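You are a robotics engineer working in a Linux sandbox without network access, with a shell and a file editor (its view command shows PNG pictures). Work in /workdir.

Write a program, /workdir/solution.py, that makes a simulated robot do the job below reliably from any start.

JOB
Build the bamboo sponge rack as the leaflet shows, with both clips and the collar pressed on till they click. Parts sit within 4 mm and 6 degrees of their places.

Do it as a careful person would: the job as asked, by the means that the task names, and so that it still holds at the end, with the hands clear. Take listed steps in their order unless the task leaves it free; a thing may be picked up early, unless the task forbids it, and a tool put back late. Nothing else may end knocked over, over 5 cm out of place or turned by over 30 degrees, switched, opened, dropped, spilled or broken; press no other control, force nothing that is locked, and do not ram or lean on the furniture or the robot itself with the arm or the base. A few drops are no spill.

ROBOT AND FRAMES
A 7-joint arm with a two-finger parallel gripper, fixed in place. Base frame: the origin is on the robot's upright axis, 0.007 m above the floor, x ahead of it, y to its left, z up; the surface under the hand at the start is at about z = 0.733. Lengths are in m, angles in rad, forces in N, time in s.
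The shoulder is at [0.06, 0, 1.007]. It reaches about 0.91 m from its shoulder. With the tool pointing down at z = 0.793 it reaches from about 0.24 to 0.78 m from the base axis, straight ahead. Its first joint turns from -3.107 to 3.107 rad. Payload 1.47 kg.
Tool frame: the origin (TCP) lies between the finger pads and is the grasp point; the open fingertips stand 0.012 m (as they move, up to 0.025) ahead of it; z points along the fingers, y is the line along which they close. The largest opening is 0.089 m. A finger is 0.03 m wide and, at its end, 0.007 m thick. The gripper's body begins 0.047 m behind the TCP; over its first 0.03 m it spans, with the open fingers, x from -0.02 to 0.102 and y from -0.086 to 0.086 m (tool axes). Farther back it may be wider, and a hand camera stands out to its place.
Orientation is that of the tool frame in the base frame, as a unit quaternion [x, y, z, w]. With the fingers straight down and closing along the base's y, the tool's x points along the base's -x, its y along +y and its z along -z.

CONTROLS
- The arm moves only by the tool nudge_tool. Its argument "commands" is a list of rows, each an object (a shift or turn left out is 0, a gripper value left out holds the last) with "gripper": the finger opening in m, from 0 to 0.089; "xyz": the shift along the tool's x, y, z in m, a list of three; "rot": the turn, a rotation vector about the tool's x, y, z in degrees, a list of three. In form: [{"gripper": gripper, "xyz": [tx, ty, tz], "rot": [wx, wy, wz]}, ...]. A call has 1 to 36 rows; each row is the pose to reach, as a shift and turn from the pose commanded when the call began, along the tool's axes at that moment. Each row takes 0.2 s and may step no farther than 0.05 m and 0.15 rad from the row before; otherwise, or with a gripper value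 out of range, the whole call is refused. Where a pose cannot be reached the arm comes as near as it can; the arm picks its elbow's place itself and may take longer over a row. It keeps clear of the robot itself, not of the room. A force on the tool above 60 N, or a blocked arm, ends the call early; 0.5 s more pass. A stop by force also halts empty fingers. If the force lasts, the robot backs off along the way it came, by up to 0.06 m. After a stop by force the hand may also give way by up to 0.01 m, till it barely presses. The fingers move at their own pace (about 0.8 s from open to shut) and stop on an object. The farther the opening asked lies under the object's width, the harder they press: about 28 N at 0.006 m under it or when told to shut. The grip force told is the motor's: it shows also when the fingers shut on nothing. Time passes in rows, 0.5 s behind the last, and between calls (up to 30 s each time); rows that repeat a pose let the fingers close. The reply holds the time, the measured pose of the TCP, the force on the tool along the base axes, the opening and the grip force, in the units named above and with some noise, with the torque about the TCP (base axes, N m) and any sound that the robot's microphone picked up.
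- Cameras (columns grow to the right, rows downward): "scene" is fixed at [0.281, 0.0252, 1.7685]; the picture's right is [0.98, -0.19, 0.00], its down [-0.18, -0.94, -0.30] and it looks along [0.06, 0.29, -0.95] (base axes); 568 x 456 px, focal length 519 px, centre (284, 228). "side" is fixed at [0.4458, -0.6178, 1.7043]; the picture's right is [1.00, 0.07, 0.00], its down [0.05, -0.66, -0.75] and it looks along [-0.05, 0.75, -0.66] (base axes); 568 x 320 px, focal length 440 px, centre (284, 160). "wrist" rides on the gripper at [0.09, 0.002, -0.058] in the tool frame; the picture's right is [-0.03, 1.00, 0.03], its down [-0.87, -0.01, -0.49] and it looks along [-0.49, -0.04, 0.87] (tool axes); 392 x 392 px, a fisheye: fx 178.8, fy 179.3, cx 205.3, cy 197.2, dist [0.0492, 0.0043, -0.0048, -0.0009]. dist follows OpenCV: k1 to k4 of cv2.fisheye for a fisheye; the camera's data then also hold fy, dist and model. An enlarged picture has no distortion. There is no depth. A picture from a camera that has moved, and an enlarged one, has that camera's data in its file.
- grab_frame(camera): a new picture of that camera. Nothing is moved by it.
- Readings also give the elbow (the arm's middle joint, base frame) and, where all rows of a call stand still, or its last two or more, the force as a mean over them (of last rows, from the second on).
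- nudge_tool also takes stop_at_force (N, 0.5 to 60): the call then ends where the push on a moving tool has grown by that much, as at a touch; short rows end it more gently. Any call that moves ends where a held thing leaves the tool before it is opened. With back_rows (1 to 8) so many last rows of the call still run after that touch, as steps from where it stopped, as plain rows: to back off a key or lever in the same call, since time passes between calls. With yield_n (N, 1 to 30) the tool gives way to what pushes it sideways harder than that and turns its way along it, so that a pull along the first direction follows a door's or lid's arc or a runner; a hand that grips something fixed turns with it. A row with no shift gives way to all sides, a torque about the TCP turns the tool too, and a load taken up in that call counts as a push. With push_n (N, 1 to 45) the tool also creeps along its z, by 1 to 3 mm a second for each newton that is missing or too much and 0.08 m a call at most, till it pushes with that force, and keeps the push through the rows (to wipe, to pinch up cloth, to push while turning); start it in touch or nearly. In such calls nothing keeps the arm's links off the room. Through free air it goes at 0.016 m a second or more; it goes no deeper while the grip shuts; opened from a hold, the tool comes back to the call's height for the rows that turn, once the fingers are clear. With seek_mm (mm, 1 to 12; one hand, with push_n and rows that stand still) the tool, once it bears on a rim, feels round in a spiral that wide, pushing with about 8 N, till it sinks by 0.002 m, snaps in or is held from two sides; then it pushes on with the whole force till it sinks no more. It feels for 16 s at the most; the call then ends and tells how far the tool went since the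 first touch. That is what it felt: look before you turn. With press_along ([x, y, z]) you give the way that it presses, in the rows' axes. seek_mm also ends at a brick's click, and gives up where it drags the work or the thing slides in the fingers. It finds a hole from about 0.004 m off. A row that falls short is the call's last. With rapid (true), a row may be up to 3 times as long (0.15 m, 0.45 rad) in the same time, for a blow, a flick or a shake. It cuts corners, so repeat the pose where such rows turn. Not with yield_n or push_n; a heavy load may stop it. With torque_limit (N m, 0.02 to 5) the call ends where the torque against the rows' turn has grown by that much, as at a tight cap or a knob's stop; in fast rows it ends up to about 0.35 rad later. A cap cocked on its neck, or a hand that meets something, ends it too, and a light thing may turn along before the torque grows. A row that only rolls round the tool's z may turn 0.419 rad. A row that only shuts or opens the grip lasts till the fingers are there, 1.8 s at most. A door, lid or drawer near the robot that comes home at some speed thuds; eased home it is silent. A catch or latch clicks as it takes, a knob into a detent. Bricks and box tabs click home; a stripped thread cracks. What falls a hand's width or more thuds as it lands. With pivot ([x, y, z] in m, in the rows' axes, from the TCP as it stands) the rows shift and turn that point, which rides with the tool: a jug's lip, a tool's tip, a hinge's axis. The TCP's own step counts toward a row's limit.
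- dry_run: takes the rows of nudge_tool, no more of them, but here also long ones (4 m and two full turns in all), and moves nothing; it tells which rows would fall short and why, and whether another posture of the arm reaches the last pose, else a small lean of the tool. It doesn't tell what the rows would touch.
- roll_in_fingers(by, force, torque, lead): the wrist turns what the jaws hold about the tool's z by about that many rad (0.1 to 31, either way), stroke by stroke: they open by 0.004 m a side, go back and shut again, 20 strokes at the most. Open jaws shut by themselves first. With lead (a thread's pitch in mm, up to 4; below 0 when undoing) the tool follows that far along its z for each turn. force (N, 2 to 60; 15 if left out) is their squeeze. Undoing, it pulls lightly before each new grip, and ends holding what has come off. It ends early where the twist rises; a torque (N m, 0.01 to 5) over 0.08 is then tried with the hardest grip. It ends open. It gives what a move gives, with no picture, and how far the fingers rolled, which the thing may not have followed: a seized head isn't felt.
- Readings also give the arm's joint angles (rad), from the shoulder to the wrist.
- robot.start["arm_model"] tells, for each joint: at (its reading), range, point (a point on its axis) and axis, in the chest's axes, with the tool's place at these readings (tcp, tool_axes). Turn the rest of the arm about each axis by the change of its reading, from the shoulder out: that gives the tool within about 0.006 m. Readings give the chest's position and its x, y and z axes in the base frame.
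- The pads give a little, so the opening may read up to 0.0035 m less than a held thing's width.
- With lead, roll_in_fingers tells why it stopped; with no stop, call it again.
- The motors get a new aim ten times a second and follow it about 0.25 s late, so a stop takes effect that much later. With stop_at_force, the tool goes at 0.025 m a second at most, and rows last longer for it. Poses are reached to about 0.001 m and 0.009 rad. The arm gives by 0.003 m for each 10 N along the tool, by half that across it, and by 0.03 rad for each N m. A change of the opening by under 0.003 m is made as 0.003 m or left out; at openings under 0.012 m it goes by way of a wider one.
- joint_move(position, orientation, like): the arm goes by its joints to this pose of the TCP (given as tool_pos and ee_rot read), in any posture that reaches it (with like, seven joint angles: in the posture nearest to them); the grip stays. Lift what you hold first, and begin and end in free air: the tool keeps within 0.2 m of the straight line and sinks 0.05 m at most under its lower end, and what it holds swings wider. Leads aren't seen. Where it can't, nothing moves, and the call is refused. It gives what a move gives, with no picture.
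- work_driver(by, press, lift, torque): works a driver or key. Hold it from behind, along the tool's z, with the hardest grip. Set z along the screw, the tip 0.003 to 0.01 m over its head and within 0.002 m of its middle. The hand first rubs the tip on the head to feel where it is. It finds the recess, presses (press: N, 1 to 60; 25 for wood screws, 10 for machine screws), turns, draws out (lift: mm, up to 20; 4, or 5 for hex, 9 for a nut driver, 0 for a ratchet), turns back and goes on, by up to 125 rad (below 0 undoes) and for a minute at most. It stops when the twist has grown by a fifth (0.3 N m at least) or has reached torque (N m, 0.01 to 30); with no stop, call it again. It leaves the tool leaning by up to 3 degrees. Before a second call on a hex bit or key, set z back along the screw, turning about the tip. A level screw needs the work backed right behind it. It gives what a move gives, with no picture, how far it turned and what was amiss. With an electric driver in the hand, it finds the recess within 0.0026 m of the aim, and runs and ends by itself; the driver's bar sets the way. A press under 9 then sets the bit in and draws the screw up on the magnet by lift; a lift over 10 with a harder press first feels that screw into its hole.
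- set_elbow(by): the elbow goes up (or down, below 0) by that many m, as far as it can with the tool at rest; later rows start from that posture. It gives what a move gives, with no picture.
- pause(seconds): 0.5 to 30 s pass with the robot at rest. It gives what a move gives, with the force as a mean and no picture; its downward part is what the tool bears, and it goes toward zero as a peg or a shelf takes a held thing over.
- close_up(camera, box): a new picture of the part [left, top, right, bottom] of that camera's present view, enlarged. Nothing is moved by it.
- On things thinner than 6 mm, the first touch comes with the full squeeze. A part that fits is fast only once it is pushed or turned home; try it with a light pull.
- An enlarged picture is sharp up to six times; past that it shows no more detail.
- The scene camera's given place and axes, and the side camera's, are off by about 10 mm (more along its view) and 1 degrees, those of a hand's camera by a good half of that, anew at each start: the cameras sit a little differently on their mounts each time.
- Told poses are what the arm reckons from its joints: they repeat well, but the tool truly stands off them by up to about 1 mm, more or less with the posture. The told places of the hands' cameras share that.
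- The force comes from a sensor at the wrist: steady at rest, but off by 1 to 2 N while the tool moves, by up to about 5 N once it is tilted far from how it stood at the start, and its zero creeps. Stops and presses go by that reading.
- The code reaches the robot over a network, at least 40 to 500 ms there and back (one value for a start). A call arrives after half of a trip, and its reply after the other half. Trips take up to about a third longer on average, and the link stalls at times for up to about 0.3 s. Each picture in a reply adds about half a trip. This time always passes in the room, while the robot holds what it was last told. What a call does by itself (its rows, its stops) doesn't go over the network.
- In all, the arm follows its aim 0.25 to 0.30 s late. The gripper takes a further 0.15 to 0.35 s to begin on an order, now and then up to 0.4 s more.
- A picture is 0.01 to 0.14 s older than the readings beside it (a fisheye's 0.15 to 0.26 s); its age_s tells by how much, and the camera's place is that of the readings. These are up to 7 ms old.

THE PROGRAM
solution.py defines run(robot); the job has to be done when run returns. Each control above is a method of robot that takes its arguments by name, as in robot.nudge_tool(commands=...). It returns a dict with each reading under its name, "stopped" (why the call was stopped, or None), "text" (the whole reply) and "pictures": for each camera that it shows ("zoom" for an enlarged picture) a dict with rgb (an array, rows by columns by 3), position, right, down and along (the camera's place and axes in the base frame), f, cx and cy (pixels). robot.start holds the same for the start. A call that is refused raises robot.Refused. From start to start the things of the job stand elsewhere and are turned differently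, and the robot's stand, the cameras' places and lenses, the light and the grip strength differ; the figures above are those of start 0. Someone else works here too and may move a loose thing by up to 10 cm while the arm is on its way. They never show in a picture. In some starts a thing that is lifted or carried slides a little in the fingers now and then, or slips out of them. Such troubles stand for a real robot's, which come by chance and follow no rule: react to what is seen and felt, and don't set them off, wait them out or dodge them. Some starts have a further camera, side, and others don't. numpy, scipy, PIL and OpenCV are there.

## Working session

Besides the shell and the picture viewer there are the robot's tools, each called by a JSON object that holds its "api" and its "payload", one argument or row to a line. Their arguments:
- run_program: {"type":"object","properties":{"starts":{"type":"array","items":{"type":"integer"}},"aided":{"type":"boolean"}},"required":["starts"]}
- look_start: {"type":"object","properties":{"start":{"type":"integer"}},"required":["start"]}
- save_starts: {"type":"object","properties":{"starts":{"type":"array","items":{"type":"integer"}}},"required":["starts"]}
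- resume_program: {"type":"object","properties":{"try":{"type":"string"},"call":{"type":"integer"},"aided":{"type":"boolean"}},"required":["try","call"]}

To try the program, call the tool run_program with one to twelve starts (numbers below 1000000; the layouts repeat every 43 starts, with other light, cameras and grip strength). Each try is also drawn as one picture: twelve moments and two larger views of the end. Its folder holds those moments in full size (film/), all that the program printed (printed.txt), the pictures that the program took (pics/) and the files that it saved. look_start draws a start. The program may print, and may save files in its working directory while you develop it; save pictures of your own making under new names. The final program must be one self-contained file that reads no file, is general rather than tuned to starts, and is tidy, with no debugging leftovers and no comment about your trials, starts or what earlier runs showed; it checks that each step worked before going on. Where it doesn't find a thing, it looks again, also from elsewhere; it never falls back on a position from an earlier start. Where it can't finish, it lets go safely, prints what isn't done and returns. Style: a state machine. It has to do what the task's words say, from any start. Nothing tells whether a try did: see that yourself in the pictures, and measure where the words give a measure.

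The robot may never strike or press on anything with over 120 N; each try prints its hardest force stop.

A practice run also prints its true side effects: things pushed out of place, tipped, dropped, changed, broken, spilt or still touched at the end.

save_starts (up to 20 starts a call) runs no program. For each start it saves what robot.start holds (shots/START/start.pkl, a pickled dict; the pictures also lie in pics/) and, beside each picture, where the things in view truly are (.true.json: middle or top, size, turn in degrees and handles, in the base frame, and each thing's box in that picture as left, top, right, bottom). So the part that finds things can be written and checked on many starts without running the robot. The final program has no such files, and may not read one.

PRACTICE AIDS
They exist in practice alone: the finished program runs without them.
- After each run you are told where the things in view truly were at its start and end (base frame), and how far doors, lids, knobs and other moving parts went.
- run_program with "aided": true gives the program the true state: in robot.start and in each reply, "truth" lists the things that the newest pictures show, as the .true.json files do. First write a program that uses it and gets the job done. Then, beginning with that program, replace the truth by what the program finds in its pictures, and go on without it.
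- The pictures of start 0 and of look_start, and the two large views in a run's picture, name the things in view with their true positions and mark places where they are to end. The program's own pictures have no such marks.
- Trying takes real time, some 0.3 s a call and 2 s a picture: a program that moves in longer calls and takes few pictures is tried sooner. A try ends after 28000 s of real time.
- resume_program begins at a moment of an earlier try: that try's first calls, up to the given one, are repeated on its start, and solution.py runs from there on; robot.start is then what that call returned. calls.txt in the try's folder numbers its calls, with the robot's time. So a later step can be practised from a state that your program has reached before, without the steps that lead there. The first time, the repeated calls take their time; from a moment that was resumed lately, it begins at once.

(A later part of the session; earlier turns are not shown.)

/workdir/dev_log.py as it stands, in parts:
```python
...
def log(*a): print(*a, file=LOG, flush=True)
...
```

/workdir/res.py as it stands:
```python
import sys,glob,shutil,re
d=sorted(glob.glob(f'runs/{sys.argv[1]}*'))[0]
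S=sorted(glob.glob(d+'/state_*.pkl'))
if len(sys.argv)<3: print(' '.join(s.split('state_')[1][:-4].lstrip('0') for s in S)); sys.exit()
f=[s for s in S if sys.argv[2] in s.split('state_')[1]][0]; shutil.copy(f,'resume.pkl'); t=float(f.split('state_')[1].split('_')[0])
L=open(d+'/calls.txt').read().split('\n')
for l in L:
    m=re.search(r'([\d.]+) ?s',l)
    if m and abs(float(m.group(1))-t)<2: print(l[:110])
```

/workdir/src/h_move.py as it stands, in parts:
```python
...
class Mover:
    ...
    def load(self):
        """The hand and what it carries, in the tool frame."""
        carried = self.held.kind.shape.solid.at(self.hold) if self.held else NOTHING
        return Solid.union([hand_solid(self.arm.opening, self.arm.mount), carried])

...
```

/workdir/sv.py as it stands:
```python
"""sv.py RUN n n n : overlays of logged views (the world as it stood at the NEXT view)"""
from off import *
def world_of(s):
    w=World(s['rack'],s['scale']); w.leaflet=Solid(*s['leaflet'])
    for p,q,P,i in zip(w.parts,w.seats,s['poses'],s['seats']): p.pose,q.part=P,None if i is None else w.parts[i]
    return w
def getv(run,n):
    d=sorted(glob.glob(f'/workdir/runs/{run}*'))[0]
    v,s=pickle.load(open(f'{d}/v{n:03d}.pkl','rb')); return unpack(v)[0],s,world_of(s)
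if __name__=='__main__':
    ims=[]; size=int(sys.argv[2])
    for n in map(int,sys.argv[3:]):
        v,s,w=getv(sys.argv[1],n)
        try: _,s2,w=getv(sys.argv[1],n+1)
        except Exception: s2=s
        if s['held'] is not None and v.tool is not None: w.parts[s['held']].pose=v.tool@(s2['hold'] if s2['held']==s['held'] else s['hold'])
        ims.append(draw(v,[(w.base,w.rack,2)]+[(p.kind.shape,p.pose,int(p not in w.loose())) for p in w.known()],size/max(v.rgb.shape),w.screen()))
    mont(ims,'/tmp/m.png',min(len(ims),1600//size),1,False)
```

```bash
cd /workdir && cat src/b_parts.py && cat dev_log.py
```

```text
# ------------------------------------------------------------------------------------------ parts
# Sizes are in millimetres at scale 1; the scale is measured. A part's origin is its middle.

USUAL_SCALE = 0.96
SLOTS = (-127.7, 42.3)
RINGS = ((112.4, 43.0), (112.4, -43.0))
PLATE, BOARD = 14.0, 12.0
NOTCHES = (18.0, -10.0, -38.0, -66.0)
FORK = 58.9
CLIP_DEPTH = 8.0


def base_shape():
    shape = Shape(4.0)
    outline = [(143.5 * sx + 11.2 * np.cos(t), 78.4 * sy + 11.2 * np.sin(t))
               for quarter, (sx, sy) in enumerate([(1, 1), (-1, 1), (-1, -1), (1, -1)])
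               for t in (quarter + np.linspace(0, 1, 5)) * np.pi / 2]
    shape.prism(outline, 0, PLATE - 0.2, caps=(1,))
    shape.fill((-151, -86, 0), (151, 86, PLATE - 0.2))
    for side in (-1, 1):
        shape.fill((-147, side * 86, 0), (147, side * 89.6, PLATE - 0.2))
        shape.fill((side * 151, -82, 0), (side * 154.7, 82, PLATE - 0.2))
    for x, side in itertools.product(SLOTS, (-1, 1)):
        wall = [(5.5, PLATE), (10.3, PLATE), (10.3, 31.8), (5.5, 30.6)]
        shape.prism([(side * x + u, z) for u, z in wall], -83.6, 83.6, (side * X, Z, Y))
        shape.fill((x + side * 5.5, -83.6, PLATE), (x + side * 10.3, 83.6, 30.6))
        end = [(78.4, PLATE), (83.6, PLATE), (83.6, 31.8), (78.4, 30.6)]
        shape.prism(end, x - 5.5, x + 5.5, (side * Y, Z, X), caps=())
        shape.fill((x - 5.5, side * 78.4, PLATE), (x + 5.5, side * 83.6, 30.6))
    for x, y in RINGS:
        ring = [(40, PLATE), (30, PLATE), (30, 25.4), (25.6, 25.2), (25.6, PLATE), (0, PLATE)]
        shape.lathe(ring, pose((x, y, 0)))
        shape.fill_tube(25.6, 30, PLATE, 25.2, pose((x, y, 0)))
    return shape


def board_shape():
    shape = Shape(6.0)
    shape.block((-390, -140.5, -BOARD), (390, 159.5, 0))
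    stands = [(-195 - 42 * k, 9.5, 8, 7) for k in range(4)]
    stands += [(-363, 9.5, 9.5, 10), (195, 60, 8.5, 15), (245, 60, 8.5, 15)]
    for (x, y, apart, height), side, end in itertools.product(stands, (-1, 1), (-50, 50)):
        shape.block((x + side * apart - 2.8, y + end - 8, 0), (x + side * apart + 2.8, y + end + 8, height))
    return shape


def leaflet_shape():
    """The leaning card with its ruled lines; the origin is the middle of its lower edge."""
    shape = Shape(8.0, softness=1.5)
    face = pose(turn=np.radians(61) * X)
    lines = [((-x, y), (x, y)) for x, y in ((209, 0), (200, 8.5), (200, 95.5), (200, 185))]
    lines += [((x, low), (x, 185)) for x, low in ((-209, 0), (-200.5, 9), (-100, 96), (0, 9), (100, 96), (209, 0))]
    for ends in lines:
        shape.line(*carry(face, np.pad(ends, ((0, 0), (0, 1)))), face[:3, 2], face[:3, 2])
    shape.fill((-212, 0, -10), (212, 305, 0), face)
    shape.fill((-212, 10, 0), (212, 195, 4))
    return shape


def panel_shape():
    shape = Shape(3.0)
    outline = [(-77.8, -70), (77.8, -70), (77.8, 68), (76, 69.9), (FORK + 8.3, 69.9), (FORK + 6.5, 68),
               (FORK + 6.5, 49), (FORK - 6.5, 49), (FORK - 6.5, 68), (FORK - 8.3, 69.9), (40, 69.9), (40, -20.2)]
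    for y in NOTCHES:
        outline += [(y + 6.9, -20.2), (y + 4.9, -22.2), (y + 4.9, -28.2),
                    (y - 4.9, -28.2), (y - 4.9, -22.2), (y - 6.9, -20.2)]
        shape.fill((-5, y + 5.9, -28.2), (5, y + 22.1, -20.2))
    shape.prism(outline + [(-77.8, -20.2)], -5, 5, (Y, Z, X))
    shape.fill((-5, -77.8, -28.2), (5, -71.9, -20.2))
    shape.fill((-5, -77.8, -70), (5, 77.8, -28.2))
    shape.fill((-5, 40, -28.2), (5, 77.8, 49))
    shape.fill((-5, 40, 49), (5, FORK - 6.5, 69))
    shape.fill((-5, FORK + 6.5, 49), (5, 77.8, 69))
    return shape


def slat_shape():
    shape = Shape(3.0)
    outline = [(-102.9, -11)]
    for x in (-85, 85):
        outline += [(x - 7.8, -11), (x - 5.8, -9), (x - 5.8, -3), (x + 5.8, -3), (x + 5.8, -9), (x + 7.8, -11)]
        shape.fill((x * 1.08, -4.45, -11), (x * 1.21, 4.45, -3))
    shape.prism(outline + [(102.9, -11), (102.9, 11), (-102.9, 11)], -4.45, 4.45, (X, Z, Y))
    shape.fill((-102.9, -4.45, -3), (102.9, 4.45, 11))
    shape.fill((-78.2, -4.45, -11), (78.2, 4.45, -2))
    return shape


def rail_shape():
    shape = Shape(3.0, softness=1.8)
    along = pose(turn=np.pi / 2 * Y)
    shape.lathe([(0, -104.5), (8.9, -104.5), (8.9, -96), (6, -96), (6, 96), (8.9, 96), (8.9, 104.5), (0, 104.5)], along)
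    for radius, low, high in ((6, -96, 96), (8.9, -104.5, -96), (8.9, 96, 104.5)):
        shape.fill_rod(radius, low, high, along)
    return shape


def clip_shape():
    shape = Shape(2.0, softness=1.4)
    roof = CLIP_DEPTH - 8
    for x, y, top in ((9.15, 23.05, 7.7), (5.4, 19.4, roof)):
        shape.prism([(-x, -y), (x, -y), (x, y), (-x, y)], -7.9, top)
    shape.fill((-9.15, -23.05, roof), (9.15, 23.05, 7.7))
    for side in (-1, 1):
        shape.fill((side * 5.4, -23.05, -7.9), (side * 9.15, 23.05, roof + 1))
        shape.fill((-9.15, side * 19.4, -7.9), (9.15, side * 23.05, roof + 1))
    return shape


def holder_shape(height):
    shape = Shape(2.5)
    top = height / 2
    shape.lathe([(0, 0.5 - top), (25.05, 0.5 - top), (25.05, top - 0.2), (21.6, top - 0.8), (21.6, 0)])
    shape.fill_tube(21.6, 25.05, 0.5 - top, top - 0.8)
    shape.fill_rod(23, 0.5 - top, 4 - top)
    return shape


def collar_shape():
    shape = Shape(2.5)
    shape.lathe([(13, 0), (13, -8.7), (20.7, -8.7), (20.7, -1), (25.4, -1), (25.4, 9), (16, 9), (13, 6), (13, 0)])
    shape.fill_tube(16, 25.4, -1, 9)
    shape.fill_tube(13, 20.7, -8.7, 6)
    return shape


Pinch = namedtuple("Pinch", "point axis width cost")
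Pinch.__doc__ = "Where the fingers can close on a part, along which axis, and how much worse than the best it is."
Rest = namedtuple("Rest", "turn span step", defaults=[360, None])
Rest.__doc__ = "A way that a part can lie: its turn from upright, and the degrees of yaw to try it in."

QUARTER = np.pi / 2


def turns_about(axis, degrees):
    return [pose(turn=np.radians(angle) * axis) for angle in degrees]


@dataclass(eq=False)
class Kind:
    """All that is known of one sort of part."""
    name: str
    count: int
    shape: Shape
    tint: str
    rests: list             # the ways that it can lie, the usual two first
    pinches: list
    likes: list             # the turns after which it looks the same
    bite: float             # how far the fingertips reach past the pinched point
    entry: float            # how far it slides into its seat
    play: float = 3 * MM    # how far off its seat it may look
    halfway: tuple = (QUARTER * Y, -QUARTER * Y)    # the turns in which it is set down on its way to upright
    spin: np.ndarray = None     # the axis of a round part
    press_opening: float = None     # for a part that clicks: how far apart the fingertips press on it

    @property
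    def clicks(self):
        return self.press_opening is not None

    def squared(self, frame):
        """The pose with a round part spun so that its y lies level and its z points up if it can."""
        if self.spin is None:
            return frame
        y, across = frame[:3, 1], frame[:3, :3] @ np.cross(self.spin, Y)
        return frame @ pose(turn=np.arctan2(-y[2], across[2]) * self.spin)

    def nearest(self, target, frame):
        """Of the poses that look like the target, the one nearest to the given frame."""
        goal = max((target @ like for like in self.likes), key=lambda goal: (goal * frame)[:3, :3].sum())
        if self.spin is None:
            return goal
        swing = turn_onto(frame[:3, :3] @ self.spin, goal[:3, :3] @ self.spin)
        return pose(goal[:3, 3], turned(frame, swing)[:3, :3])

    def offset(self, frame, goal, eye):
        """How far the part's corners are from a goal, as seen from an eye; depth is vague and counts less."""
        corners = carry(frame, self.shape.corners)
        shifts, sights = carry(self.nearest(goal, frame), self.shape.corners) - corners, unit(corners - eye)
        return np.linalg.norm(shifts - 0.6 * (shifts * sights).sum(1, keepdims=True) * sights, axis=1).max()


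def catalogue(scale):
    def pinch(point, axis, width, cost=0.0):
        return Pinch(np.multiply(point, scale * MM), axis, width * scale * MM, cost)

    spots = (0, -20, 20, -40, 40, -60, 60, -90, 90)
    around = [turn[:3, 1] for turn in turns_about(Z, range(0, 180, 15))]
    rolls = turns_about(X, (0, -15, 15, -30, 30))
    end_for_end, any_way = turns_about(Z, (0, 180)), turns_about(Z, range(0, 360, 30))
    round_rests = [Rest(0 * X, 1), Rest(0.44 * X, 360, 30), Rest(QUARTER * X, 180)]
    kinds = [
        Kind("end panel", 2, panel_shape().done(scale), "wood",
             [Rest(0 * X, 180), Rest(np.pi * Z, 180), Rest(QUARTER * Y), Rest(-QUARTER * Y)],
             [pinch((0, y, z), X, 10, cost) for y, z, cost in ((FORK, 50, 0), (10, -38, 3), (-52, -38, 4))]
             + [pinch((0, FORK, z), Y, 38, 3 + z / 40) for z in (0, 16, 32, 48)]
             + [pinch((0, y, -45), Z, 50, 3 - y / 40) for y in (4, -24, -52)],
             [pose()], bite=12 * MM, entry=18 * MM, play=4.5 * MM, halfway=(-QUARTER * X,)),
        Kind("brush holder", 1, holder_shape(95).done(scale), "white", round_rests,
             [pinch(z * Z, axis, 50, cost) for axis in around for z, cost in ((30, 0), (5, 1))],
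             any_way, bite=12 * MM, entry=12 * MM, spin=Z),
        Kind("scourer holder", 1, holder_shape(42).done(scale), "teal", round_rests,
             [pinch(7 * Z, axis, 50) for axis in around], any_way, bite=11 * MM, entry=12 * MM, spin=Z),
        Kind("brush collar", 1, collar_shape().done(scale), "teal", round_rests,
             [pinch(4 * Z, axis, 51) for axis in around], any_way, bite=4 * MM, entry=8 * MM, spin=Z,
             press_opening=30 * MM),
        Kind("rail clip", 2, clip_shape().done(scale), "teal", [Rest(0 * X, 180), Rest(QUARTER * Y, 180)],
             [pinch(0 * Z, Y, 46.8), pinch(0 * Z, X, 18.8, 0.5)],
             end_for_end, bite=5 * MM, entry=CLIP_DEPTH * MM, press_opening=0.0,
             halfway=(QUARTER * Y, -QUARTER * Y, 1.83 * Y, -1.83 * Y)),
        Kind("slat", 4, slat_shape().done(scale), "wood",
             [Rest(0 * X, 180), Rest(QUARTER * X, 180), Rest(QUARTER * Y, 180)],
             [pinch((x, 0, 6), Y, 9, (x / 35) ** 2) for x in spots]
             + [pinch(x * X, Z, 22, 1 + (x / 80) ** 2) for x in spots], end_for_end, bite=6 * MM, entry=16 * MM),
        Kind("cloth rail", 1, rail_shape().done(scale), "metal", [Rest(0 * X, 180)],
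             [pinch(x * X, roll[:3, 1], 12, (x / 25) ** 2) for x in spots for roll in rolls],
             [flip @ roll for flip in end_for_end for roll in rolls], bite=7 * MM, entry=21 * MM, spin=X),
    ]
    return {kind.name: kind for kind in kinds}


class Part:
    """One part, and where it was last seen; its pose is None while it is lost."""

    def __init__(self, kind):
        self.kind, self.pose = kind, None
        self.clicked, self.presses, self.failures = False, 0, 0

    @property
    def solid(self):
        return self.kind.shape.solid.at(self.pose)


@dataclass(eq=False)
class Seat:
    """A part's place in the rack's frame. It rests on the parts of other seats, or else on the base."""
    kind: Kind
    place: np.ndarray
    on: tuple = ()
    part: Part = None


def leaflet_seats(kinds, scale):
    """The seats in the order that the leaflet fills them."""
    def seat(name, x, y, z, *on):
        return Seat(kinds[name], pose(np.array([x, y, z]) * scale * MM), on)

    middle = np.mean(SLOTS)
    panels = [seat("end panel", x, 0, PLATE + 70) for x in SLOTS]
    brush = seat("brush holder", *RINGS[0], PLATE + 47.5)
    return [*panels,
            *[seat("slat", middle, y, PLATE + 45, *panels) for y in NOTCHES],
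            seat("cloth rail", middle, FORK, PLATE + 124, *panels),
            *[seat("rail clip", x, FORK, PLATE + 148 - CLIP_DEPTH, panel) for x, panel in zip(SLOTS, panels)],
            seat("scourer holder", *RINGS[1], PLATE + 21), brush,
            seat("brush collar", *RINGS[0], PLATE + 96, brush)]




# ---- dev hooks
import time, pickle, os
np.set_printoptions(precision=1, suppress=True, linewidth=170)
LOG = open('log.txt', 'w'); T0 = time.time(); J = [None]; N = [0]
def log(*a): print(*a, file=LOG, flush=True)
def rel(a, b):
    R = J[0].world.rack[:3, :3].T
    return f"{R @ (b[:3,3]-a[:3,3])*1e3}{np.degrees(R @ turn_of(b @ inverse(a)))}"
def pack(o):
    if isinstance(o, View): return dict(rgb=o.rgb, f=o.focal, cx=o.centre[0]+.5, cy=o.centre[1]+.5, camera=o.camera, blind=(o.blind.frames, o.blind.halves), tool=o.tool)
    if isinstance(o, (list, tuple)): return [pack(x) for x in o]
    if isinstance(o, dict): return {k: pack(x) for k, x in o.items()}
    return o
def snapshot():
    j = J[0]; w = j.world; ix = lambda L, x: L.index(x) if x in L else None
    return dict(rack=w.rack, scale=w.scale, poses=[p.pose for p in w.parts], seats=[ix(w.parts, s.part) for s in w.seats], leaflet=(w.leaflet.frames, w.leaflet.halves),
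                errors=j.arm.errors, clicked=[p.clicked for p in w.parts], origin=j.origin, held=ix(w.parts, j.mover.held), hold=j.mover.hold, opening=j.arm.opening, aim=j.arm.aim, joints=j.arm.joints, mount=j.arm.mount,
                plan=j.plan and tuple(j.plan._replace(part=ix(w.parts, j.plan.part), seat=ix(w.seats, j.plan.seat))))
def hook(cls, name, after=None, before=None):
    old = getattr(cls, name)
    def new(self, *a, **k):
        b = before(self, *a, **k) if before else None
        r = old(self, *a, **k)
        if after: after(self, r, b, *a, **k)
        return r
    setattr(cls, name, new)
def b_step(self, state):
    J[0] = self; log(f"== {state.name} real {time.time()-T0:.0f} sim {self.arm.reading['time_s']:.1f}")
    pickle.dump((state.name, snapshot()), open(f"state_{self.arm.reading['time_s']:07.1f}_{state.name}.pkl", 'wb')) if state.name in ('CHOOSE','SURVEY','INSERT','INSPECT') else None
def a_step(self, r, b, state):
    w = self.world
    if r is State.RECOVER: log('   TROUBLE')
    if state is State.SURVEY: log('   ' + '; '.join(f"{p.kind.name[-6:]} " + ('LOST' if p.pose is None else f"{(inverse(w.rack)@p.pose)[:3,3]*1e3}T{np.degrees(np.arccos(np.clip(p.pose[2,2],-1,1))):.0f}") for p in w.parts if p not in [s.part for s in w.seats]))
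    if r is State.APPROACH:
        p = self.plan; log(f"   PLAN {p.part.kind.name} seat {w.seats.index(p.seat) if p.seat else None} cost {p.cost:.1f} from {(inverse(w.rack)@p.part.pose)[:3,3]*1e3} to {(inverse(w.rack)@p.goal)[:3,3]*1e3} w {p.width*1e3:.0f} open {p.opening*1e3:.0f} lean {np.degrees([lean_of(T@inverse(p.hold)) for T in (p.part.pose,p.goal)])} tcp {inverse(p.hold)[:3,3]*1e3}")
hook(Job, 'step', a_step, b_step)
def a_look(self, r, b, name, *a, **k):
    if r and J[0]:
        N[0] += 1; pickle.dump((pack(r), snapshot()), open(f'v{N[0]:03d}.pkl', 'wb')); log(f'   view {N[0]} {name} {r[0].rgb.shape[:2]}')
hook(Arm, 'look', a_look)
def a_note(self, r, b, reply, steady):
    extra = [l for l in reply['text'].split('\n') if l.strip() and not l.startswith(('time_s','tool_pos','ee_rot','ft_','mean force','grip_w','finger_f','joint ang','elbow','chest','joints allow','stopped in row'))] + [(k, reply[k]) for k in reply if 'sound' in k]
    log(f"      t {reply['time_s']:.1f} at {(inverse(J[0].world.rack)@self.tool)[:3,3]*1e3} F {np.array(reply['ft_force'])} w {reply['grip_width']*1e3:.1f} {'STOP '+reply['stopped'].replace('the force on the tool changed by as much as was asked','touch').split(';')[0] if reply['stopped'] else ''} {str(extra or '')[:150]}")
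hook(Arm, '_note', a_note)
hook(World, 'recheck', lambda s, r, b, part, views: log(f"   recheck {part.kind.name} sure {r.sure:.2f} n {r.count} moved {rel(b, part.kind.nearest(r.pose,b))}"), lambda s, part, views: part.pose)
hook(World, 'locate', lambda s, r, b, seat, views, p: log(f"   locate sure {r.sure:.2f} n {r.count} off {rel(s.rack@seat.place, r.pose)}" + (f" part-seat {rel(seat.kind.nearest(r.pose,p.pose), p.pose)}" if p.pose is not None else '')))
hook(World, '_follow_up', lambda s, r, b, part, *a: log(f"   follow {part.kind.name} sure {r.sure:.2f} n {r.count} at {(inverse(s.rack)@r.pose)[:3,3]*1e3} up {r.pose[2,:3]} real {time.time()-T0:.0f}"))
hook(World, 'compare', lambda s, r, b, part, goal, views: log(f"   verify {part.kind.name} sure {LAST[-2].sure:.2f}/{LAST[-1].sure:.2f} n {r[0].count} offset {r[1]*1e3:.1f} off {rel(goal, part.kind.nearest(r[0].pose,goal))}"))
SUP = []
_fe = fit_edges
def fit_edges(*a, **k):
    r = _fe(*a, **k); SUP.append(round(r.support, 2)); return r
hook(World, 'board_motion', lambda s, r, b, view: log(f"   board {SUP} {'' if r is None else 'MOVED ' + rel(s.rack, r @ s.rack)}"), lambda s, view: SUP.clear())
LAST = []
hook(World, 'refit', lambda s, r, b, *a, **k: LAST.append(r))
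hook(Job, 'see_hold', lambda s, r, b, views: log(f"   hold sure {[round(f.sure,2) for f in LAST]} n {LAST[-1].count} change {(s.mover.hold@inverse(b))[:3,3]*1e3}{np.degrees(turn_of(s.mover.hold@inverse(b)))}"), lambda s, views: (LAST.clear(), s.mover.hold)[1])
hook(Job, 'sits', lambda s, r, b, *a, **k: log(f"   sits {r}"))
DROPS = eval(open('/workdir/DROPS').read()).get(int(os.getcwd().split('start')[-1].split('_')[0]), []) if os.path.exists('/workdir/DROPS') else []
RNG = np.random.default_rng()
def b_carry(j):
    if j.plan.seat and j.world.seats.index(j.plan.seat) in DROPS:
        DROPS.remove(j.world.seats.index(j.plan.seat)); arm = j.arm
        goal = shifted(j.plan.goal, (j.plan.part.kind.entry + 0.025) * Z) @ inverse(j.mover.hold)
        a, b = j.mover._route(goal, arm.kinematics.solve(goal[None])[0][0], j.mover.load()); arm.swing(*a)
        q = a[1] + RNG.uniform(.0, .7) * (b[1] - a[1]); arm.swing(arm.kinematics.forward(q[None])[0][0], q)
        q = q + .1 * (b[1] - a[1]); step = inverse(arm.aim) @ arm.kinematics.forward(q[None])[0][0]; step[:3, 3] -= step[:3, 3] @ arm.aim[2, :3] * arm.aim[2, :3]
        step = pose(unit(step[:3, 3]) * .025, unit(turn_of(step)) * min(.14, np.linalg.norm(turn_of(step))))
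        arm._note(arm.robot.nudge_tool(commands=[{'xyz': (k * step[:3, 3]).tolist(), 'rot': np.degrees(k * turn_of(step)).tolist(), 'gripper': j.plan.width + .02} for k in (0, 1, 2, 3)]), True); arm._lose_aim(); arm.grip(max(0, j.plan.width - .01)); log('   DROPPED'); raise Trouble('practice drop')
hook(Job, 'carry', None, b_carry)
hook(Job, 'step', lambda s, r, b, state: setattr(s, 'troubles', s.troubles - (len(DROPS) < b)), lambda s, state: len(DROPS))
_run = run
def run(robot):
    if os.path.exists('/workdir/resume.pkl') and robot.start['time_s'] > 1:
        name, s = pickle.load(open('/workdir/resume.pkl', 'rb')); j = J[0] = Job(robot); w = World(s['rack'], s['scale']); j.adopt(w)
        j.arm.errors, j.arm.aim, j.arm.mount, j.oriented = s['errors'], s['aim'], s['mount'], True; w.leaflet = Solid(*s['leaflet']); j.adopt(w)
        get = lambda L, i: None if i is None else L[i]
        for p, q, P, i in zip(w.parts, w.seats, s['poses'], s['seats']): p.pose, q.part = P, get(w.parts, i)
        for p, c in zip(w.parts, s.get('clicked', [])): p.clicked = c
        j.origin = s.get('origin')
        j.mover.held, j.mover.hold = get(w.parts, s['held']), s['hold']
        if s['plan']: p = Plan(*s['plan']); j.plan = p._replace(part=get(w.parts, p.part), seat=get(w.seats, p.seat))
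        state = State[name]
    else:
        j = J[0] = Job(robot); state = State.ORIENT
    while state is not State.DONE and not os.path.exists('/workdir/STOP') and j.troubles < int(open('/workdir/MAXTROUBLE').read()):
        state = j.step(state)
    print('real', round(time.time()-T0), 'troubles', j.troubles, 'open', len(j.world.open_seats()))
```

```bash
cd /workdir && ls runs | tail -8; python3 res.py 023_start17 | tr ' ' '\n' | tail -62 | tr '\n' ' '
```

```text
022_start3
022_start6
023_start11
023_start13
023_start16
023_start17
023_start19
023_start2
1508.2_INSERT 1521.5_INSERT 1534.8_INSERT 1549.7_INSERT 1562.7_INSERT 1575.9_INSERT 1589.5_INSERT 1625.2_CHOOSE 1625.2_SURVEY 1647.5_CHOOSE 1675.7_INSERT 1690.0_INSERT 1703.3_INSERT 1716.5_INSERT 1729.8_INSERT 1743.0_INSERT 1756.1_INSERT 1769.8_INSERT 1804.5_CHOOSE 1804.5_SURVEY 1825.1_CHOOSE 1851.4_INSERT 1866.0_INSERT 1879.4_INSERT 1893.0_INSERT 1906.6_INSERT 1919.8_INSERT 1933.0_INSERT 1948.2_INSERT 1983.6_CHOOSE 1983.6_SURVEY 2005.8_CHOOSE 2032.0_INSERT 2046.4_INSERT 2059.5_INSERT 2072.6_INSERT 2085.7_INSERT 2099.1_INSERT 2112.3_INSERT 2125.3_INSERT 2160.2_CHOOSE 2160.2_SURVEY 2179.4_CHOOSE 2207.4_INSERT 2221.8_INSERT 2234.9_INSERT 2248.0_INSERT 2261.4_INSERT 2276.3_INSERT 2292.5_INSERT 2305.9_INSERT 2341.8_CHOOSE 2341.8_SURVEY 2361.8_CHOOSE 2388.9_INSERT 2403.1_INSERT 2417.7_INSERT 2430.8_INSERT 2444.2_INSERT 2457.5_INSERT 2470.7_INSERT 2484.3_INSERT 
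```

```bash
cd /workdir && grep -n "PLAN brush collar" runs/023_start17/log.txt | head -2; n=$(grep -n "PLAN brush collar seat 11" runs/023_start17/log.txt | head -1 | cut -d: -f1); sed -n "$((n+22)),$((n+75))p" runs/023_start17/log.txt | sed 's/  */ /g' | cut -c1-170; echo; for r in 023_start2 023_start16 022_start3 022_start6 021_start0; do echo $r; n=$(grep -n "PLAN brush collar seat 11" runs/$r/log.txt | tail -1 | cut -d: -f1); sed -n "$n,\$p" runs/$r/log.txt | grep -A12 "== PRESS" | grep "  t " | sed 's/  */ /g' | cut -c1-120 | head -9 | tail -7; done
```

```text
1317:   PLAN brush collar seat 11 cost 1.0 from [ 302.8 -119.2    8.4] to [107.5  41.1 105.2] w 49 open 65 lean [0. 0.] tcp [-0.  -0.  22.6]
1546:   PLAN brush collar seat 11 cost 1.2 from [ 302.5 -119.9    8.6] to [107.5  41.1 105.2] w 49 open 65 lean [0. 0.] tcp [-0.   0.  22.6]
 view 190 wrist (392, 392)
 hold sure [0.7] n 189 change [0.7 0. 1.3][-0.2 0.1 0. ]
 locate sure 0.55 n 315 off [ 0. 0.5 -0.8][-0.1 0. -0.2] part-seat [ 1.1 -1.7 33.4][-0. 0.4 -0. ]
 t 1321.5 at [107. 42.3 140.4] F [ 0.5 0.3 -1.6] w 48.8 
 view 191 wrist (392, 392)
 hold sure [0.68] n 187 change [ 0.1 -0.1 -0.1][-0.1 0. 0. ]
 locate sure 0.55 n 600 off [ 0.3 0.4 -0.6][-0.1 0. -0.3] part-seat [-0.8 0.3 12.7][-0.1 0.4 -0. ]
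 t 1323.2 at [107.2 42.5 138. ] F [ 0.6 0.5 -1.8] w 48.8 
 t 1325.0 at [107. 42.5 135.9] F [ 0.5 0.4 -1. ] w 48.8 STOP stopped in row 6: touch 
 t 1326.1 at [107. 42.6 135.9] F [ 0.5 0.4 -1.6] w 48.8 
 t 1327.8 at [107.1 42.7 135.8] F [1.1 0.4 2.8] w 48.8 
 t 1329.4 at [107.4 43.7 136. ] F [-1.1 -0.4 8.3] w 48.8 
 t 1330.9 at [107.7 43.4 136. ] F [0.6 0.4 1. ] w 48.8 
 view 192 wrist (392, 392)
 hold sure [0.66] n 189 change [ 0. 0. -0.1][-0. 0.2 -0. ]
 locate sure 0.50 n 868 off [ 0.3 0.6 -0.7][-0.1 -0. -0.3] part-seat [-0.2 1.1 8.5][-0. 0.2 -0. ]
 verify brush collar sure 0.19/0.66 n 189 offset 7.6 off [-0.2 1.1 8.5][-0.1 0.2 -0. ]
 sits False
 t 1332.9 at [107.7 43.3 147.2] F [ 0.5 0.4 -1.8] w 48.8 
== INSERT real 1428 sim 1332.9
 view 193 wrist (392, 392)
 hold sure [0.71] n 189 change [-0.2 -0. 0.2][-0.1 -0.1 0. ]
 locate sure 0.48 n 899 off [ 0.5 0.9 -0.6][-0.1 0.1 -0.2] part-seat [-0.3 0.8 19.3][-0.2 0.2 -0. ]
 t 1334.6 at [108.2 41.9 140.6] F [ 0.6 0.4 -1.8] w 48.8 
 view 194 wrist (392, 392)
 hold sure [0.67] n 187 change [ 0.1 -0. -0.1][ 0. 0.1 -0. ]
 locate sure 0.47 n 911 off [ 0.7 1. -0.6][-0.1 0.1 -0.2] part-seat [ 0. -0.7 12.7][-0.2 0. 0. ]
 t 1336.3 at [108.2 42.2 138.3] F [ 0.6 0.4 -1.7] w 48.8 
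 t 1338.2 at [108.1 42.8 136.1] F [ 0.8 0.6 -1. ] w 48.8 STOP stopped in row 6: touch 
 t 1339.3 at [108.1 42.6 136.1] F [ 0.6 0.5 -1.4] w 48.8 
 t 1340.9 at [108.1 42.8 136.1] F [0.9 0.2 2.8] w 48.8 
 t 1342.6 at [108.1 42.9 136. ] F [-1.5 -0.7 8.4] w 48.8 
 t 1344.0 at [108.1 42.9 136.1] F [0.4 0.3 0.9] w 48.8 
 view 195 wrist (392, 392)
 hold sure [0.68] n 188 change [-0.2 0. 0.1][-0. 0.5 -0. ]
 locate sure 0.47 n 863 off [ 0.5 1.4 -0.9][-0. 0. -0.2] part-seat [-0.1 0.3 8.6][-0. 0.1 -0. ]
 verify brush collar sure 0.17/0.68 n 189 offset 7.4 off [-0.1 0.3 8.6][-0.1 0.1 -0. ]
 sits False
 t 1346.0 at [108.1 42.3 146.6] F [ 0.8 0.4 -1.9] w 48.8 
== INSERT real 1452 sim 1346.0
 view 196 wrist (392, 392)
 hold sure [0.68] n 189 change [-0.1 0. 0. ][ 0. -0. -0.]
 locate sure 0.47 n 888 off [ 0.5 1.6 -1. ][-0.2 -0.1 -0.2] part-seat [-0.1 -0.8 18.9][-0.1 0.2 -0. ]
 t 1347.7 at [108.1 42.2 140. ] F [ 0.6 0.6 -1.8] w 48.8 
 view 197 wrist (392, 392)
 hold sure [0.67] n 189 change [ 0.1 0. -0.1][ 0. 0.1 -0. ]
 locate sure 0.46 n 892 off [ 0.6 1.7 -1. ][-0.2 -0. -0.2] part-seat [-0.2 -0.6 12.9][-0.1 0.1 -0. ]
 t 1349.4 at [108.6 43.7 137.8] F [ 0.6 0.6 -1.6] w 48.8 
 t 1351.3 at [108.9 44.1 136. ] F [ 0.4 0.2 -0.8] w 48.8 STOP stopped in row 6: touch 
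 t 1352.4 at [108.8 44.2 136. ] F [ 0.6 0.2 -1.3] w 48.8 
 t 1354.1 at [109.2 44.5 136. ] F [-1.1 0.1 3.2] w 48.8 
 t 1355.7 at [109.1 44.5 136. ] F [ 0.3 -0.6 8.2] w 48.8 
 t 1357.2 at [109.1 44.6 136. ] F [ 0.2 -0.1 1.1] w 48.8 
 view 198 wrist (392, 392)

023_start2
 t 1456.2 at [102. 40.3 157. ] F [1.1 0.1 1.4] w 27.5 
 t 1460.6 at [101.4 41.2 136.4] F [ 0.4 -0.3 5.4] w 27.5 
 t 1462.3 at [101.5 41.3 136.3] F [-0.2 -1. 9.4] w 27.5 
 t 1464.1 at [101.5 41. 135.2] F [-0.2 -1. 13. ] w 27.5 ['heard: snap']
 t 1465.7 at [101.4 41.2 135.3] F [ 0.7 -0.1 4. ] w 27.5 
 t 1467.5 at [101.4 40.7 156.4] F [ 1. -0.1 1.3] w 27.5 
 t 1468.8 at [100.5 40.9 180.4] F [1.1 0. 1.3] w 27.5 
023_start16
 t 1274.2 at [107.2 42.2 138.2] F [-0.1 -0.3 5.5] w 28.8 
 t 1276.0 at [107.2 42.1 138.2] F [ 0. -0.4 8.9] w 28.8 
 t 1278.0 at [107.3 42.2 138.1] F [-0.9 -0.3 12.8] w 29.2 
 t 1280.4 at [106.5 41.5 137. ] F [-1.6 -1. 16.2] w 28.8 ['heard: snap']
 t 1282.2 at [106.7 41.9 137.3] F [1.2 0.1 3.2] w 28.1 
 t 1284.1 at [107.8 41.8 158.2] F [0.9 0.3 0.5] w 28.1 
 t 1285.7 at [108.1 41.3 182. ] F [0.7 0.2 0.5] w 28.1 
022_start3
 t 1198.2 at [105. 42.4 137.6] F [-1.3 -1.9 4.7] w 28.4 
 t 1200.0 at [104.8 42.4 137.5] F [-1.3 -2.1 8. ] w 28.4 
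 t 1201.8 at [105. 42.2 137.3] F [-1.4 -1.8 11.6] w 28.4 
 t 1204.3 at [103.8 40.6 136.4] F [-5.9 -3.3 17.7] w 23.1 ['heard: snap']
 t 1206.2 at [104. 40.5 136.4] F [ 0.3 -1.3 2.5] w 28.1 
 t 1208.0 at [104.9 41.5 158. ] F [-0.3 -1. -0.2] w 27.7 
 t 1209.4 at [104.8 41.7 181.2] F [-0.5 -1. 0.1] w 27.7 
022_start6
 t 1031.2 at [110.8 43.8 145.6] F [-0.3 -1.9 3.6] w 29.7 
 t 1032.8 at [110.5 43.4 145.5] F [ 0.4 -1.3 8.3] w 29.7 
 t 1034.4 at [110.7 44. 145.2] F [-0.6 -2.3 12.4] w 29.9 
 t 1036.1 at [111. 43.1 144.3] F [-0.9 -2.2 16.4] w 30.4 ['heard: snap']
 t 1037.7 at [111. 43.4 144.5] F [ 0.4 -0.8 1.3] w 29.7 
 t 1039.4 at [110.1 43. 164.7] F [ 0.3 -0.8 -1.3] w 29.7 
 t 1040.6 at [109.4 43.7 188.3] F [ 0.4 -1. -1.2] w 29.7 
021_start0
 t 746.1 at [110. 43.5 142.7] F [-1.2 0.1 0.3] w 28.8 STOP stopped in row 17: touch 
 t 747.5 at [110.1 43.6 142.7] F [-1. 0.2 0. ] w 28.8 
 t 749.3 at [110.1 43.9 142.6] F [-2.3 -0.5 4.5] w 28.8 
 t 751.0 at [110.1 43.9 142.3] F [-2.6 -1.2 10.3] w 29.2 
 t 752.7 at [110.4 43.5 141.3] F [-2.7 -0.9 14. ] w 29.2 ['heard: snap']
 t 754.3 at [110.4 43.5 141.5] F [-1.5 0.1 1.8] w 28.8 
 t 756.0 at [110.3 43.2 161.5] F [-0.9 0.4 -0.8] w 28.8 
```

```bash
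cd /workdir && cat DROPS; ls runs/023_start17 | grep -v "^v[0-9]\|^state_"; grep -n "collar" runs/023_start17/log.txt | grep "follow\|PLAN" | head; python3 sv.py 023_start17 520 190 192 195; python3 - <<E
import json,glob
for f in glob.glob('shots/17/pics/*scene*.true.json'):
    d=json.load(open(f))
    for t in (d if isinstance(d,list) else d.get('things',d)):
        if 'collar' in str(t) or 'brush' in str(t): print(t)
E
```

```text
{2:[0,1],11:[0,1,2],13:[0,1],17:[0,1,5],19:[0,1]}
calls.txt
film
film.png
log.txt
pics
printed.txt
solution.py
40:   follow brush collar sure 0.81 n 371 at [ 301.7 -116.9    8.5] up [-0.  0.  1.] real 57
1317:   PLAN brush collar seat 11 cost 1.0 from [ 302.8 -119.2    8.4] to [107.5  41.1 105.2] w 49 open 65 lean [0. 0.] tcp [-0.  -0.  22.6]
1546:   PLAN brush collar seat 11 cost 1.2 from [ 302.5 -119.9    8.6] to [107.5  41.1 105.2] w 49 open 65 lean [0. 0.] tcp [-0.   0.  22.6]
1782:   PLAN brush collar seat 11 cost 1.1 from [ 302.2 -120.     8.7] to [107.5  41.1 105.2] w 49 open 65 lean [0. 0.] tcp [-0.   0.  22.6]
2010:   PLAN brush collar seat 11 cost 1.5 from [ 301.5 -119.6    8.9] to [107.5  41.1 105.2] w 49 open 65 lean [0. 0.] tcp [-0.  -0.  22.6]
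2242:   PLAN brush collar seat 11 cost 1.7 from [ 301.3 -119.6    8.8] to [107.5  41.1 105.2] w 49 open 65 lean [15. 15.] tcp [-1.3  4.7 22. ]
2469:   PLAN brush collar seat 11 cost 1.6 from [ 300.6 -119.2    8.8] to [107.5  41.1 105.2] w 49 open 65 lean [0. 0.] tcp [-0.   0.  22.6]
2713:   PLAN brush collar seat 11 cost 1.9 from [ 300.  -119.4    8.8] to [107.5  41.1 105.2] w 49 open 65 lean [15. 15.] tcp [ 4.9  0.  22. ]
{'name': 'brush holder', 'centre': [0.719, 0.287, 0.791], 'size': [0.048, 0.048, 0.091], 'yaw': -178.0, 'tilt': 0, 'foot_top_z': [0.745, 0.836], 'box': [93, 367, 132, 396]}
{'name': 'brush collar', 'centre': [0.529, 0.14, 0.754], 'size': [0.049, 0.048, 0.017], 'yaw': 18.0, 'tilt': 0, 'foot_top_z': [0.745, 0.762], 'box': [101, 260, 125, 283]}
```

View /tmp/m.png

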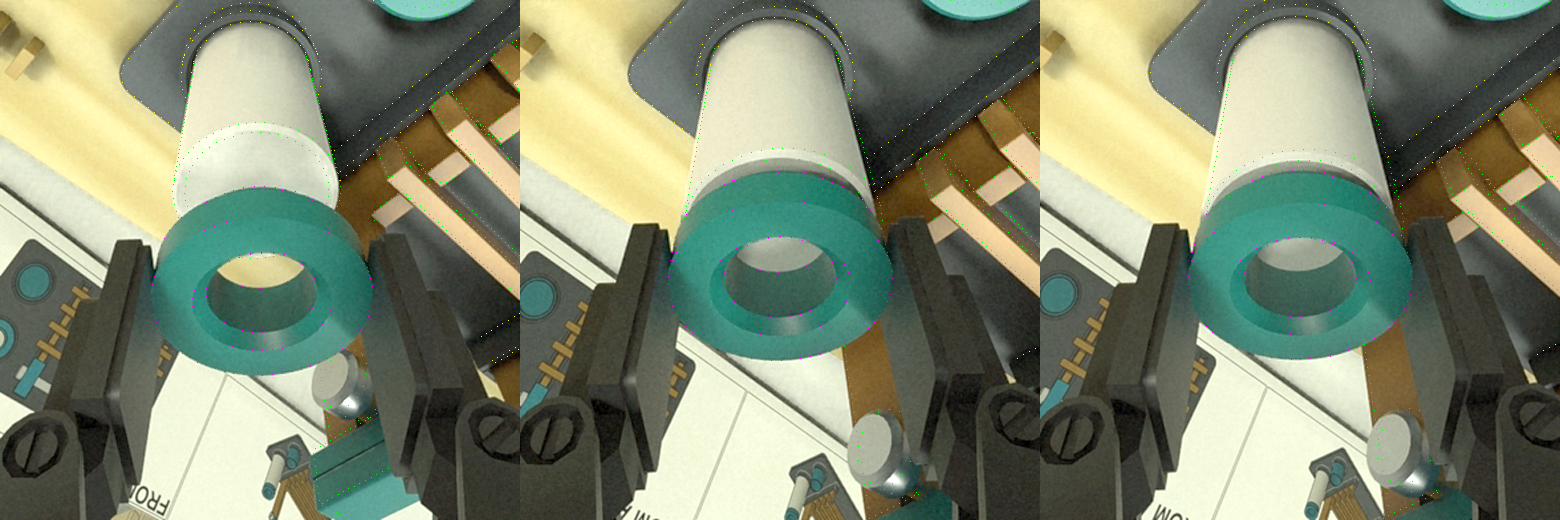

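```bash
cd /workdir && sed -n '1317,1545p' runs/023_start17/log.txt | grep -B4 "sits False" | grep "view\|locate" | sed 's/  */ /g' | paste - - | cut -c1-170; python3 - <<E
import pickle,numpy as np,cv2,re
L=open('runs/023_start17/log.txt').read().split('\n')[1316:1545]
ns=[int(L[i-4].split()[1]) for i,l in enumerate(L) if 'sits False' in l]
ims=[]
for n in ns:
    v,s=pickle.load(open(f'runs/023_start17/v{n:03d}.pkl','rb')); r=v[0]['rgb']
    ims.append(cv2.resize(r[95:205,105:295],None,fx=2.1,fy=2.1,interpolation=cv2.INTER_CUBIC))
    if n==ns[0]: print((np.linalg.inv(s['rack'])@v[0]['camera'])[:3,3]*1e3, s['scale'])
cv2.imwrite('/tmp/m.png',np.vstack([np.hstack(ims[:4]),np.hstack(ims[4:8])])[...,::-1])
E
```

```text
 view 192 wrist (392, 392)	 locate sure 0.50 n 868 off [ 0.3 0.6 -0.7][-0.1 -0. -0.3] part-seat [-0.2 1.1 8.5][-0. 0.2 -0. ]
 view 195 wrist (392, 392)	 locate sure 0.47 n 863 off [ 0.5 1.4 -0.9][-0. 0. -0.2] part-seat [-0.1 0.3 8.6][-0. 0.1 -0. ]
 view 198 wrist (392, 392)	 locate sure 0.48 n 855 off [ 0.6 1.9 -0.8][-0.2 0. -0.1] part-seat [0.6 1.5 8.2][ 0. 0.2 -0. ]
 view 201 wrist (392, 392)	 locate sure 0.46 n 855 off [ 0.8 2. -0.7][-0.2 0.1 -0.1] part-seat [-1.7 -0.6 8.3][-0. 0.2 -0. ]
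 view 204 wrist (392, 392)	 locate sure 0.47 n 852 off [ 0.8 1.9 -0.8][-0.2 0. -0.1] part-seat [ 1. -0.7 8.2][-0. 0.3 -0. ]
 view 207 wrist (392, 392)	 locate sure 0.46 n 855 off [ 0.8 1.7 -0.7][-0.2 0. -0.1] part-seat [-1.6 2.8 8.4][ 0. 0.2 -0. ]
 view 210 wrist (392, 392)	 locate sure 0.45 n 859 off [ 0.9 1.5 -0.6][-0.1 0.2 -0.2] part-seat [2.3 1.4 8.3][-0.4 -0.3 0. ]
 view 213 wrist (392, 392)	 locate sure 0.45 n 860 off [ 1. 1.2 -1. ][-0.3 -0. -0.2] part-seat [-1.7 -0.4 8.6][ 0.1 0.4 -0. ]
[174.77308653 -21.4407536  206.57519195] 0.9567885262637251
```

View /tmp/m.png

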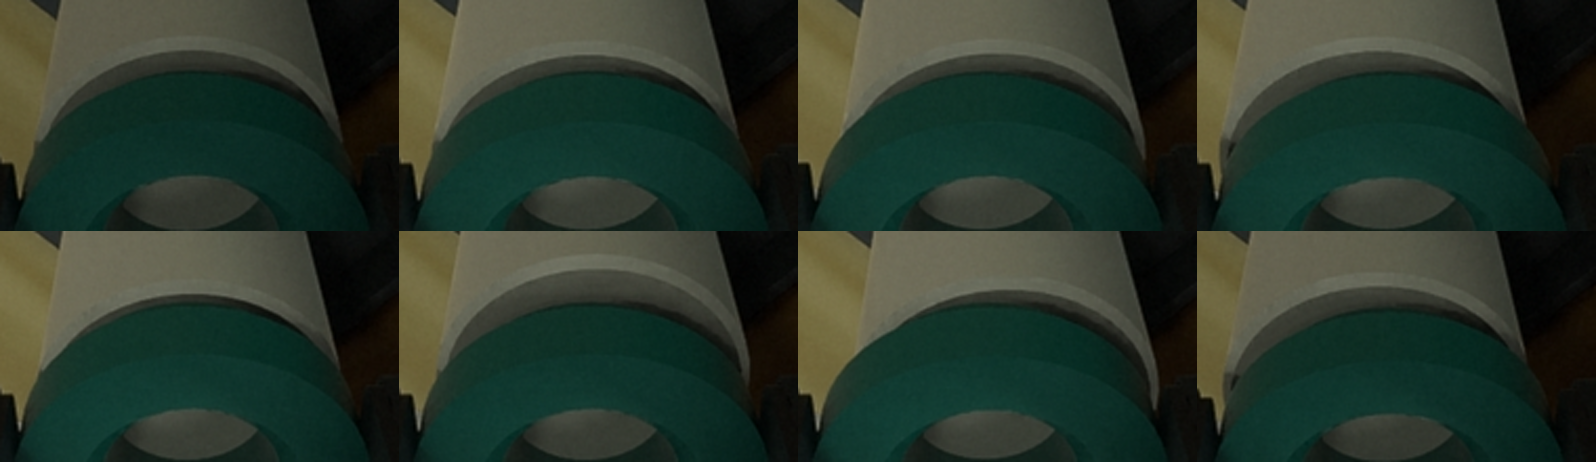

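```bash
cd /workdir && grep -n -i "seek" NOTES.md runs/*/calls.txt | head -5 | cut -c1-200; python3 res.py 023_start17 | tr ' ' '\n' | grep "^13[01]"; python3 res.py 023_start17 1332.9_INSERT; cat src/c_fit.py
```

```text
1317.7_INSERT
845 1331.0 s close_up
846 1332.9 s nudge_tool
847 1333.0 s close_up
848 1334.6 s nudge_tool
849 1334.7 s close_up
# ----------------------------------------------------------------------------------- edge fitting

def camera_pose(picture):
    axes = np.array([picture["right"], picture["down"], picture["along"]]).T
    return pose(picture["position"], Rotation.from_matrix(axes).as_matrix())


class View:
    """An undistorted picture, its camera and its colour gradients."""

    def __init__(self, picture, camera, blind=NOTHING, tool=None):
        self.camera, self.blind, self.tool = camera, blind, tool
        self.rgb = np.ascontiguousarray(picture["rgb"])
        self.focal = float(picture["f"])
        self.centre = np.array([picture["cx"], picture["cy"]]) - 0.5
        tones = np.log(self.rgb + np.float32(0.25 * self.rgb.mean() + 1), dtype=np.float32)
        tones = cv2.GaussianBlur(tones, (0, 0), 0.8)
        self.slopes = [cv2.Sobel(tones, -1, 1 - k, k, scale=1 / 8) for k in (0, 1)]
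        self.faint = 0.003 + 1.5 * float(np.median(np.linalg.norm(self.slopes[0][::3, ::3], axis=2)))
        self._tints = {}

    @property
    def eye(self):
        return self.camera[:3, 3]

    def behind(self, solid):
        """The same view, with what the solid hides left out."""
        view = copy.copy(self)
        view.blind = Solid.union([self.blind, solid])
        return view

    def pixels(self, in_camera):
        return in_camera[..., :2] / np.maximum(in_camera[..., 2:], 1e-4) * self.focal + self.centre

    def project(self, points):
        return self.pixels(carry(inverse(self.camera), points))

    def holds(self, pixels, margin=3):
        return ((pixels > margin) & (pixels < np.array(self.rgb.shape[1::-1]) - 1 - margin)).all(-1)

    def tinted(self, tint):
        """How well each pixel's colour suits the tint, from 0 to 1."""
        if tint not in self._tints:
            red, green, blue = cv2.split(np.log(cv2.blur(self.rgb, (3, 3)).astype(np.float32) + 4))
            warmth, tealness = red - blue, np.minimum(green, blue + 0.1) - red
            plain = 0.45 - np.maximum(warmth, 2 * tealness)
            margin = {"teal": tealness - 0.2, "wood": warmth - 0.3, "white": plain, "metal": plain + 0.1,
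                      "dark": np.minimum(plain, np.percentile(green, 85) - green - 0.15)}[tint]
            self._tints[tint] = np.clip(0.5 + margin / 0.2, 0, 1).astype(np.float32)
        return self._tints[tint]

    def edges_near(self, pixels, normals, reach, count):
        """Offsets along the normals, and strengths from 0 to 1, of the clearest edges about each pixel."""
        steps = np.arange(-reach - 1, reach + 2)
        normals = normals.astype(np.float32)[:, None]
        along = normals[..., ::-1] * np.float32([-1, 1])
        line = (pixels[:, None] + steps[:, None] * normals).astype(np.float32)
        du, dv = [sum(cv2.remap(slope, line + k * along, None, cv2.INTER_LINEAR) for k in (-1.5, 0, 1.5)) / 3
                  for slope in self.slopes]
        rise = np.linalg.norm(du * normals[..., :1] + dv * normals[..., 1:], axis=2)
        skew = np.linalg.norm(du * along[..., :1] + dv * along[..., 1:], axis=2)[:, 1:-1]
        before, here, after = rise[:, :-2], rise[:, 1:-1], rise[:, 2:]
        clear = np.where((here > before) & (here >= after), np.maximum(here - 1.5 * skew - 0.5 * self.faint, 0), 0)
        offsets = steps[1:-1] + 0.5 * (after - before) / np.maximum(2 * here - before - after, 1e-6)
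        best = np.argsort(-clear, axis=1)[:, :count]
        clear = np.take_along_axis(clear, best, 1)
        offsets = np.where(clear > 0, np.take_along_axis(offsets, best, 1), 0)
        return offsets.astype(np.float32), (clear / (clear + self.faint)).astype(np.float32)


Sight = namedtuple("Sight", "view shape in_camera screen")
Sight.__doc__ = "A shape in a view: in_camera(values) gives its pose there, and screen is what may hide it."
Fit = namedtuple("Fit", "values support count")


def rarity(directions):
    """Weights, averaging one, that let the few edges across a long thing count beside the many along it."""
    double = np.exp(2j * np.arctan2(directions[:, 1], directions[:, 0]))
    weights = np.exp(8 * (double[:, None] * double.conj()).real).sum(1) ** -0.6
    return weights / weights.mean()


def edge_samples(sight, values, spread):
    """The visible edge points' pixels, normals, pixels per metre and normal shifts per spread of each value.

    The last value swells the shape: rounded edges and blur make things look a little thicker or thinner.
    """
    view, frame = sight.view, sight.in_camera(values[:-1])
    points, tangents, outwards = sight.shape.edges_from(inverse(frame)[:3, 3])
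    points = points + values[-1] * outwards
    local = carry(frame, points)
    shown = view.holds(view.pixels(local)) & (local[:, 2] > 0.015)
    shown[shown] = ~Solid.union([sight.screen, view.blind]).hides(carry(view.camera, local[shown]), view.eye)
    points, local = points[shown], local[shown]
    pixels = view.pixels(local)
    normals = unit(view.pixels(carry(frame, points + 1e-4 * tangents[shown])) - pixels)[:, ::-1] * [1, -1]
    moved = [view.pixels(carry(sight.in_camera((values + step)[:-1]), points + step[-1] * outwards[shown]))
             for step in 0.001 * np.diag(spread)]
    return pixels, normals, view.focal / local[:, 2], 1000 * ((np.array(moved) - pixels) * normals).sum(2).T


def settle(starts, prior, shifts, offsets, strengths, widths, weight):
    """Lets each start slide onto the nearest edges while their pull narrows; gives the ends and their hits."""
    shifts = shifts.astype(np.float32)
    for width in widths:
        width = width.astype(np.float32)
        misses = offsets - (starts.astype(np.float32) @ shifts.T)[..., None]
        pulls = strengths * np.exp(-0.5 * np.minimum((misses / width[:, None]) ** 2, 50))
        shares = pulls / (pulls.sum(2, keepdims=True) + 0.15) * (weight / width ** 2)[:, None]
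        firmness = (shifts.T * shares.sum(2)[:, None]).astype(float) @ shifts + np.eye(len(prior))
        drive = (shares * misses).sum(2) @ shifts + prior - starts
        starts = starts + np.linalg.solve(firmness, drive[..., None])[..., 0]
    return starts, pulls.max(2)


def fit_edges(sights, spread, tries=24):
    """The values, about zero within their spread, at which the shapes' edges lie on those of the pictures."""
    spread = np.append(spread, 0.1 * MM)
    values = np.zeros(len(spread))
    for share in ((1.0, 0.2, 0.0) if tries else (0.0, 0.0)):
        found = []
        for sight in sights:
            pixels, normals, zoom, shifts = edge_samples(sight, values, spread)
            if len(pixels) < 4:
                continue
            some = slice(None, None, 1 + len(pixels) // 200 if share else 1)
            doubt = share * np.linalg.norm(shifts[some], axis=1)
            reach = int(np.clip(2.2 * np.percentile(doubt, 90) + 1.2 * MM * np.median(zoom), 4, 70))
            edges = sight.view.edges_near(pixels[some], normals[some], reach, 6 if share else 3)
            found.append((shifts[some], *edges, zoom[some], doubt, rarity(normals[some])))
        if sum(len(rows[0]) for rows in found) < 12:
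            return Fit(values[:-1], 0.0, 0)
        shifts, offsets, strengths, zoom, doubt, weights = map(np.concatenate, zip(*found))
        narrow = np.maximum(0.7, 0.25 * MM * zoom) * sights[0].shape.softness
        wide = np.maximum(2 * narrow, 0.4 * doubt)
        widths = [wide * (narrow / wide) ** min(1, k / 7) for k in range(10)]
        starts = share * np.random.default_rng(0).normal(size=(max(1, int(tries * share ** 0.5)), len(spread)))
        starts[0] = 0
        prior = -values / spread
        ends, hits = settle(starts, prior, shifts, offsets, strengths, widths, 0.5 * weights)
        hits = hits * weights
        best = np.argmax(hits.mean(1) - 0.002 * ((ends - prior) ** 2).sum(1))
        values = values + ends[best] * spread
    return Fit(values[:-1], float(hits[best].mean()), len(weights))


def fit_pose(shape, guess, views, spread, screen=NOTHING, shifts=np.eye(3), turns=None, pivot=None, tries=24):
    """Fits a pose. The spread is that of three shifts and three turns, by default about the shape's own axes."""
    turns = guess[:3, :3] if turns is None else turns

    def moved(values):
        return shifted(turned(guess, turns @ values[3:], pivot), shifts @ values[:3])

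    def seen_from(view):
        front = inverse(view.camera)
        return lambda values: front @ moved(values)

    fit = fit_edges([Sight(view, shape, seen_from(view), screen) for view in views], spread, tries)
    return moved(fit.values), fit
```

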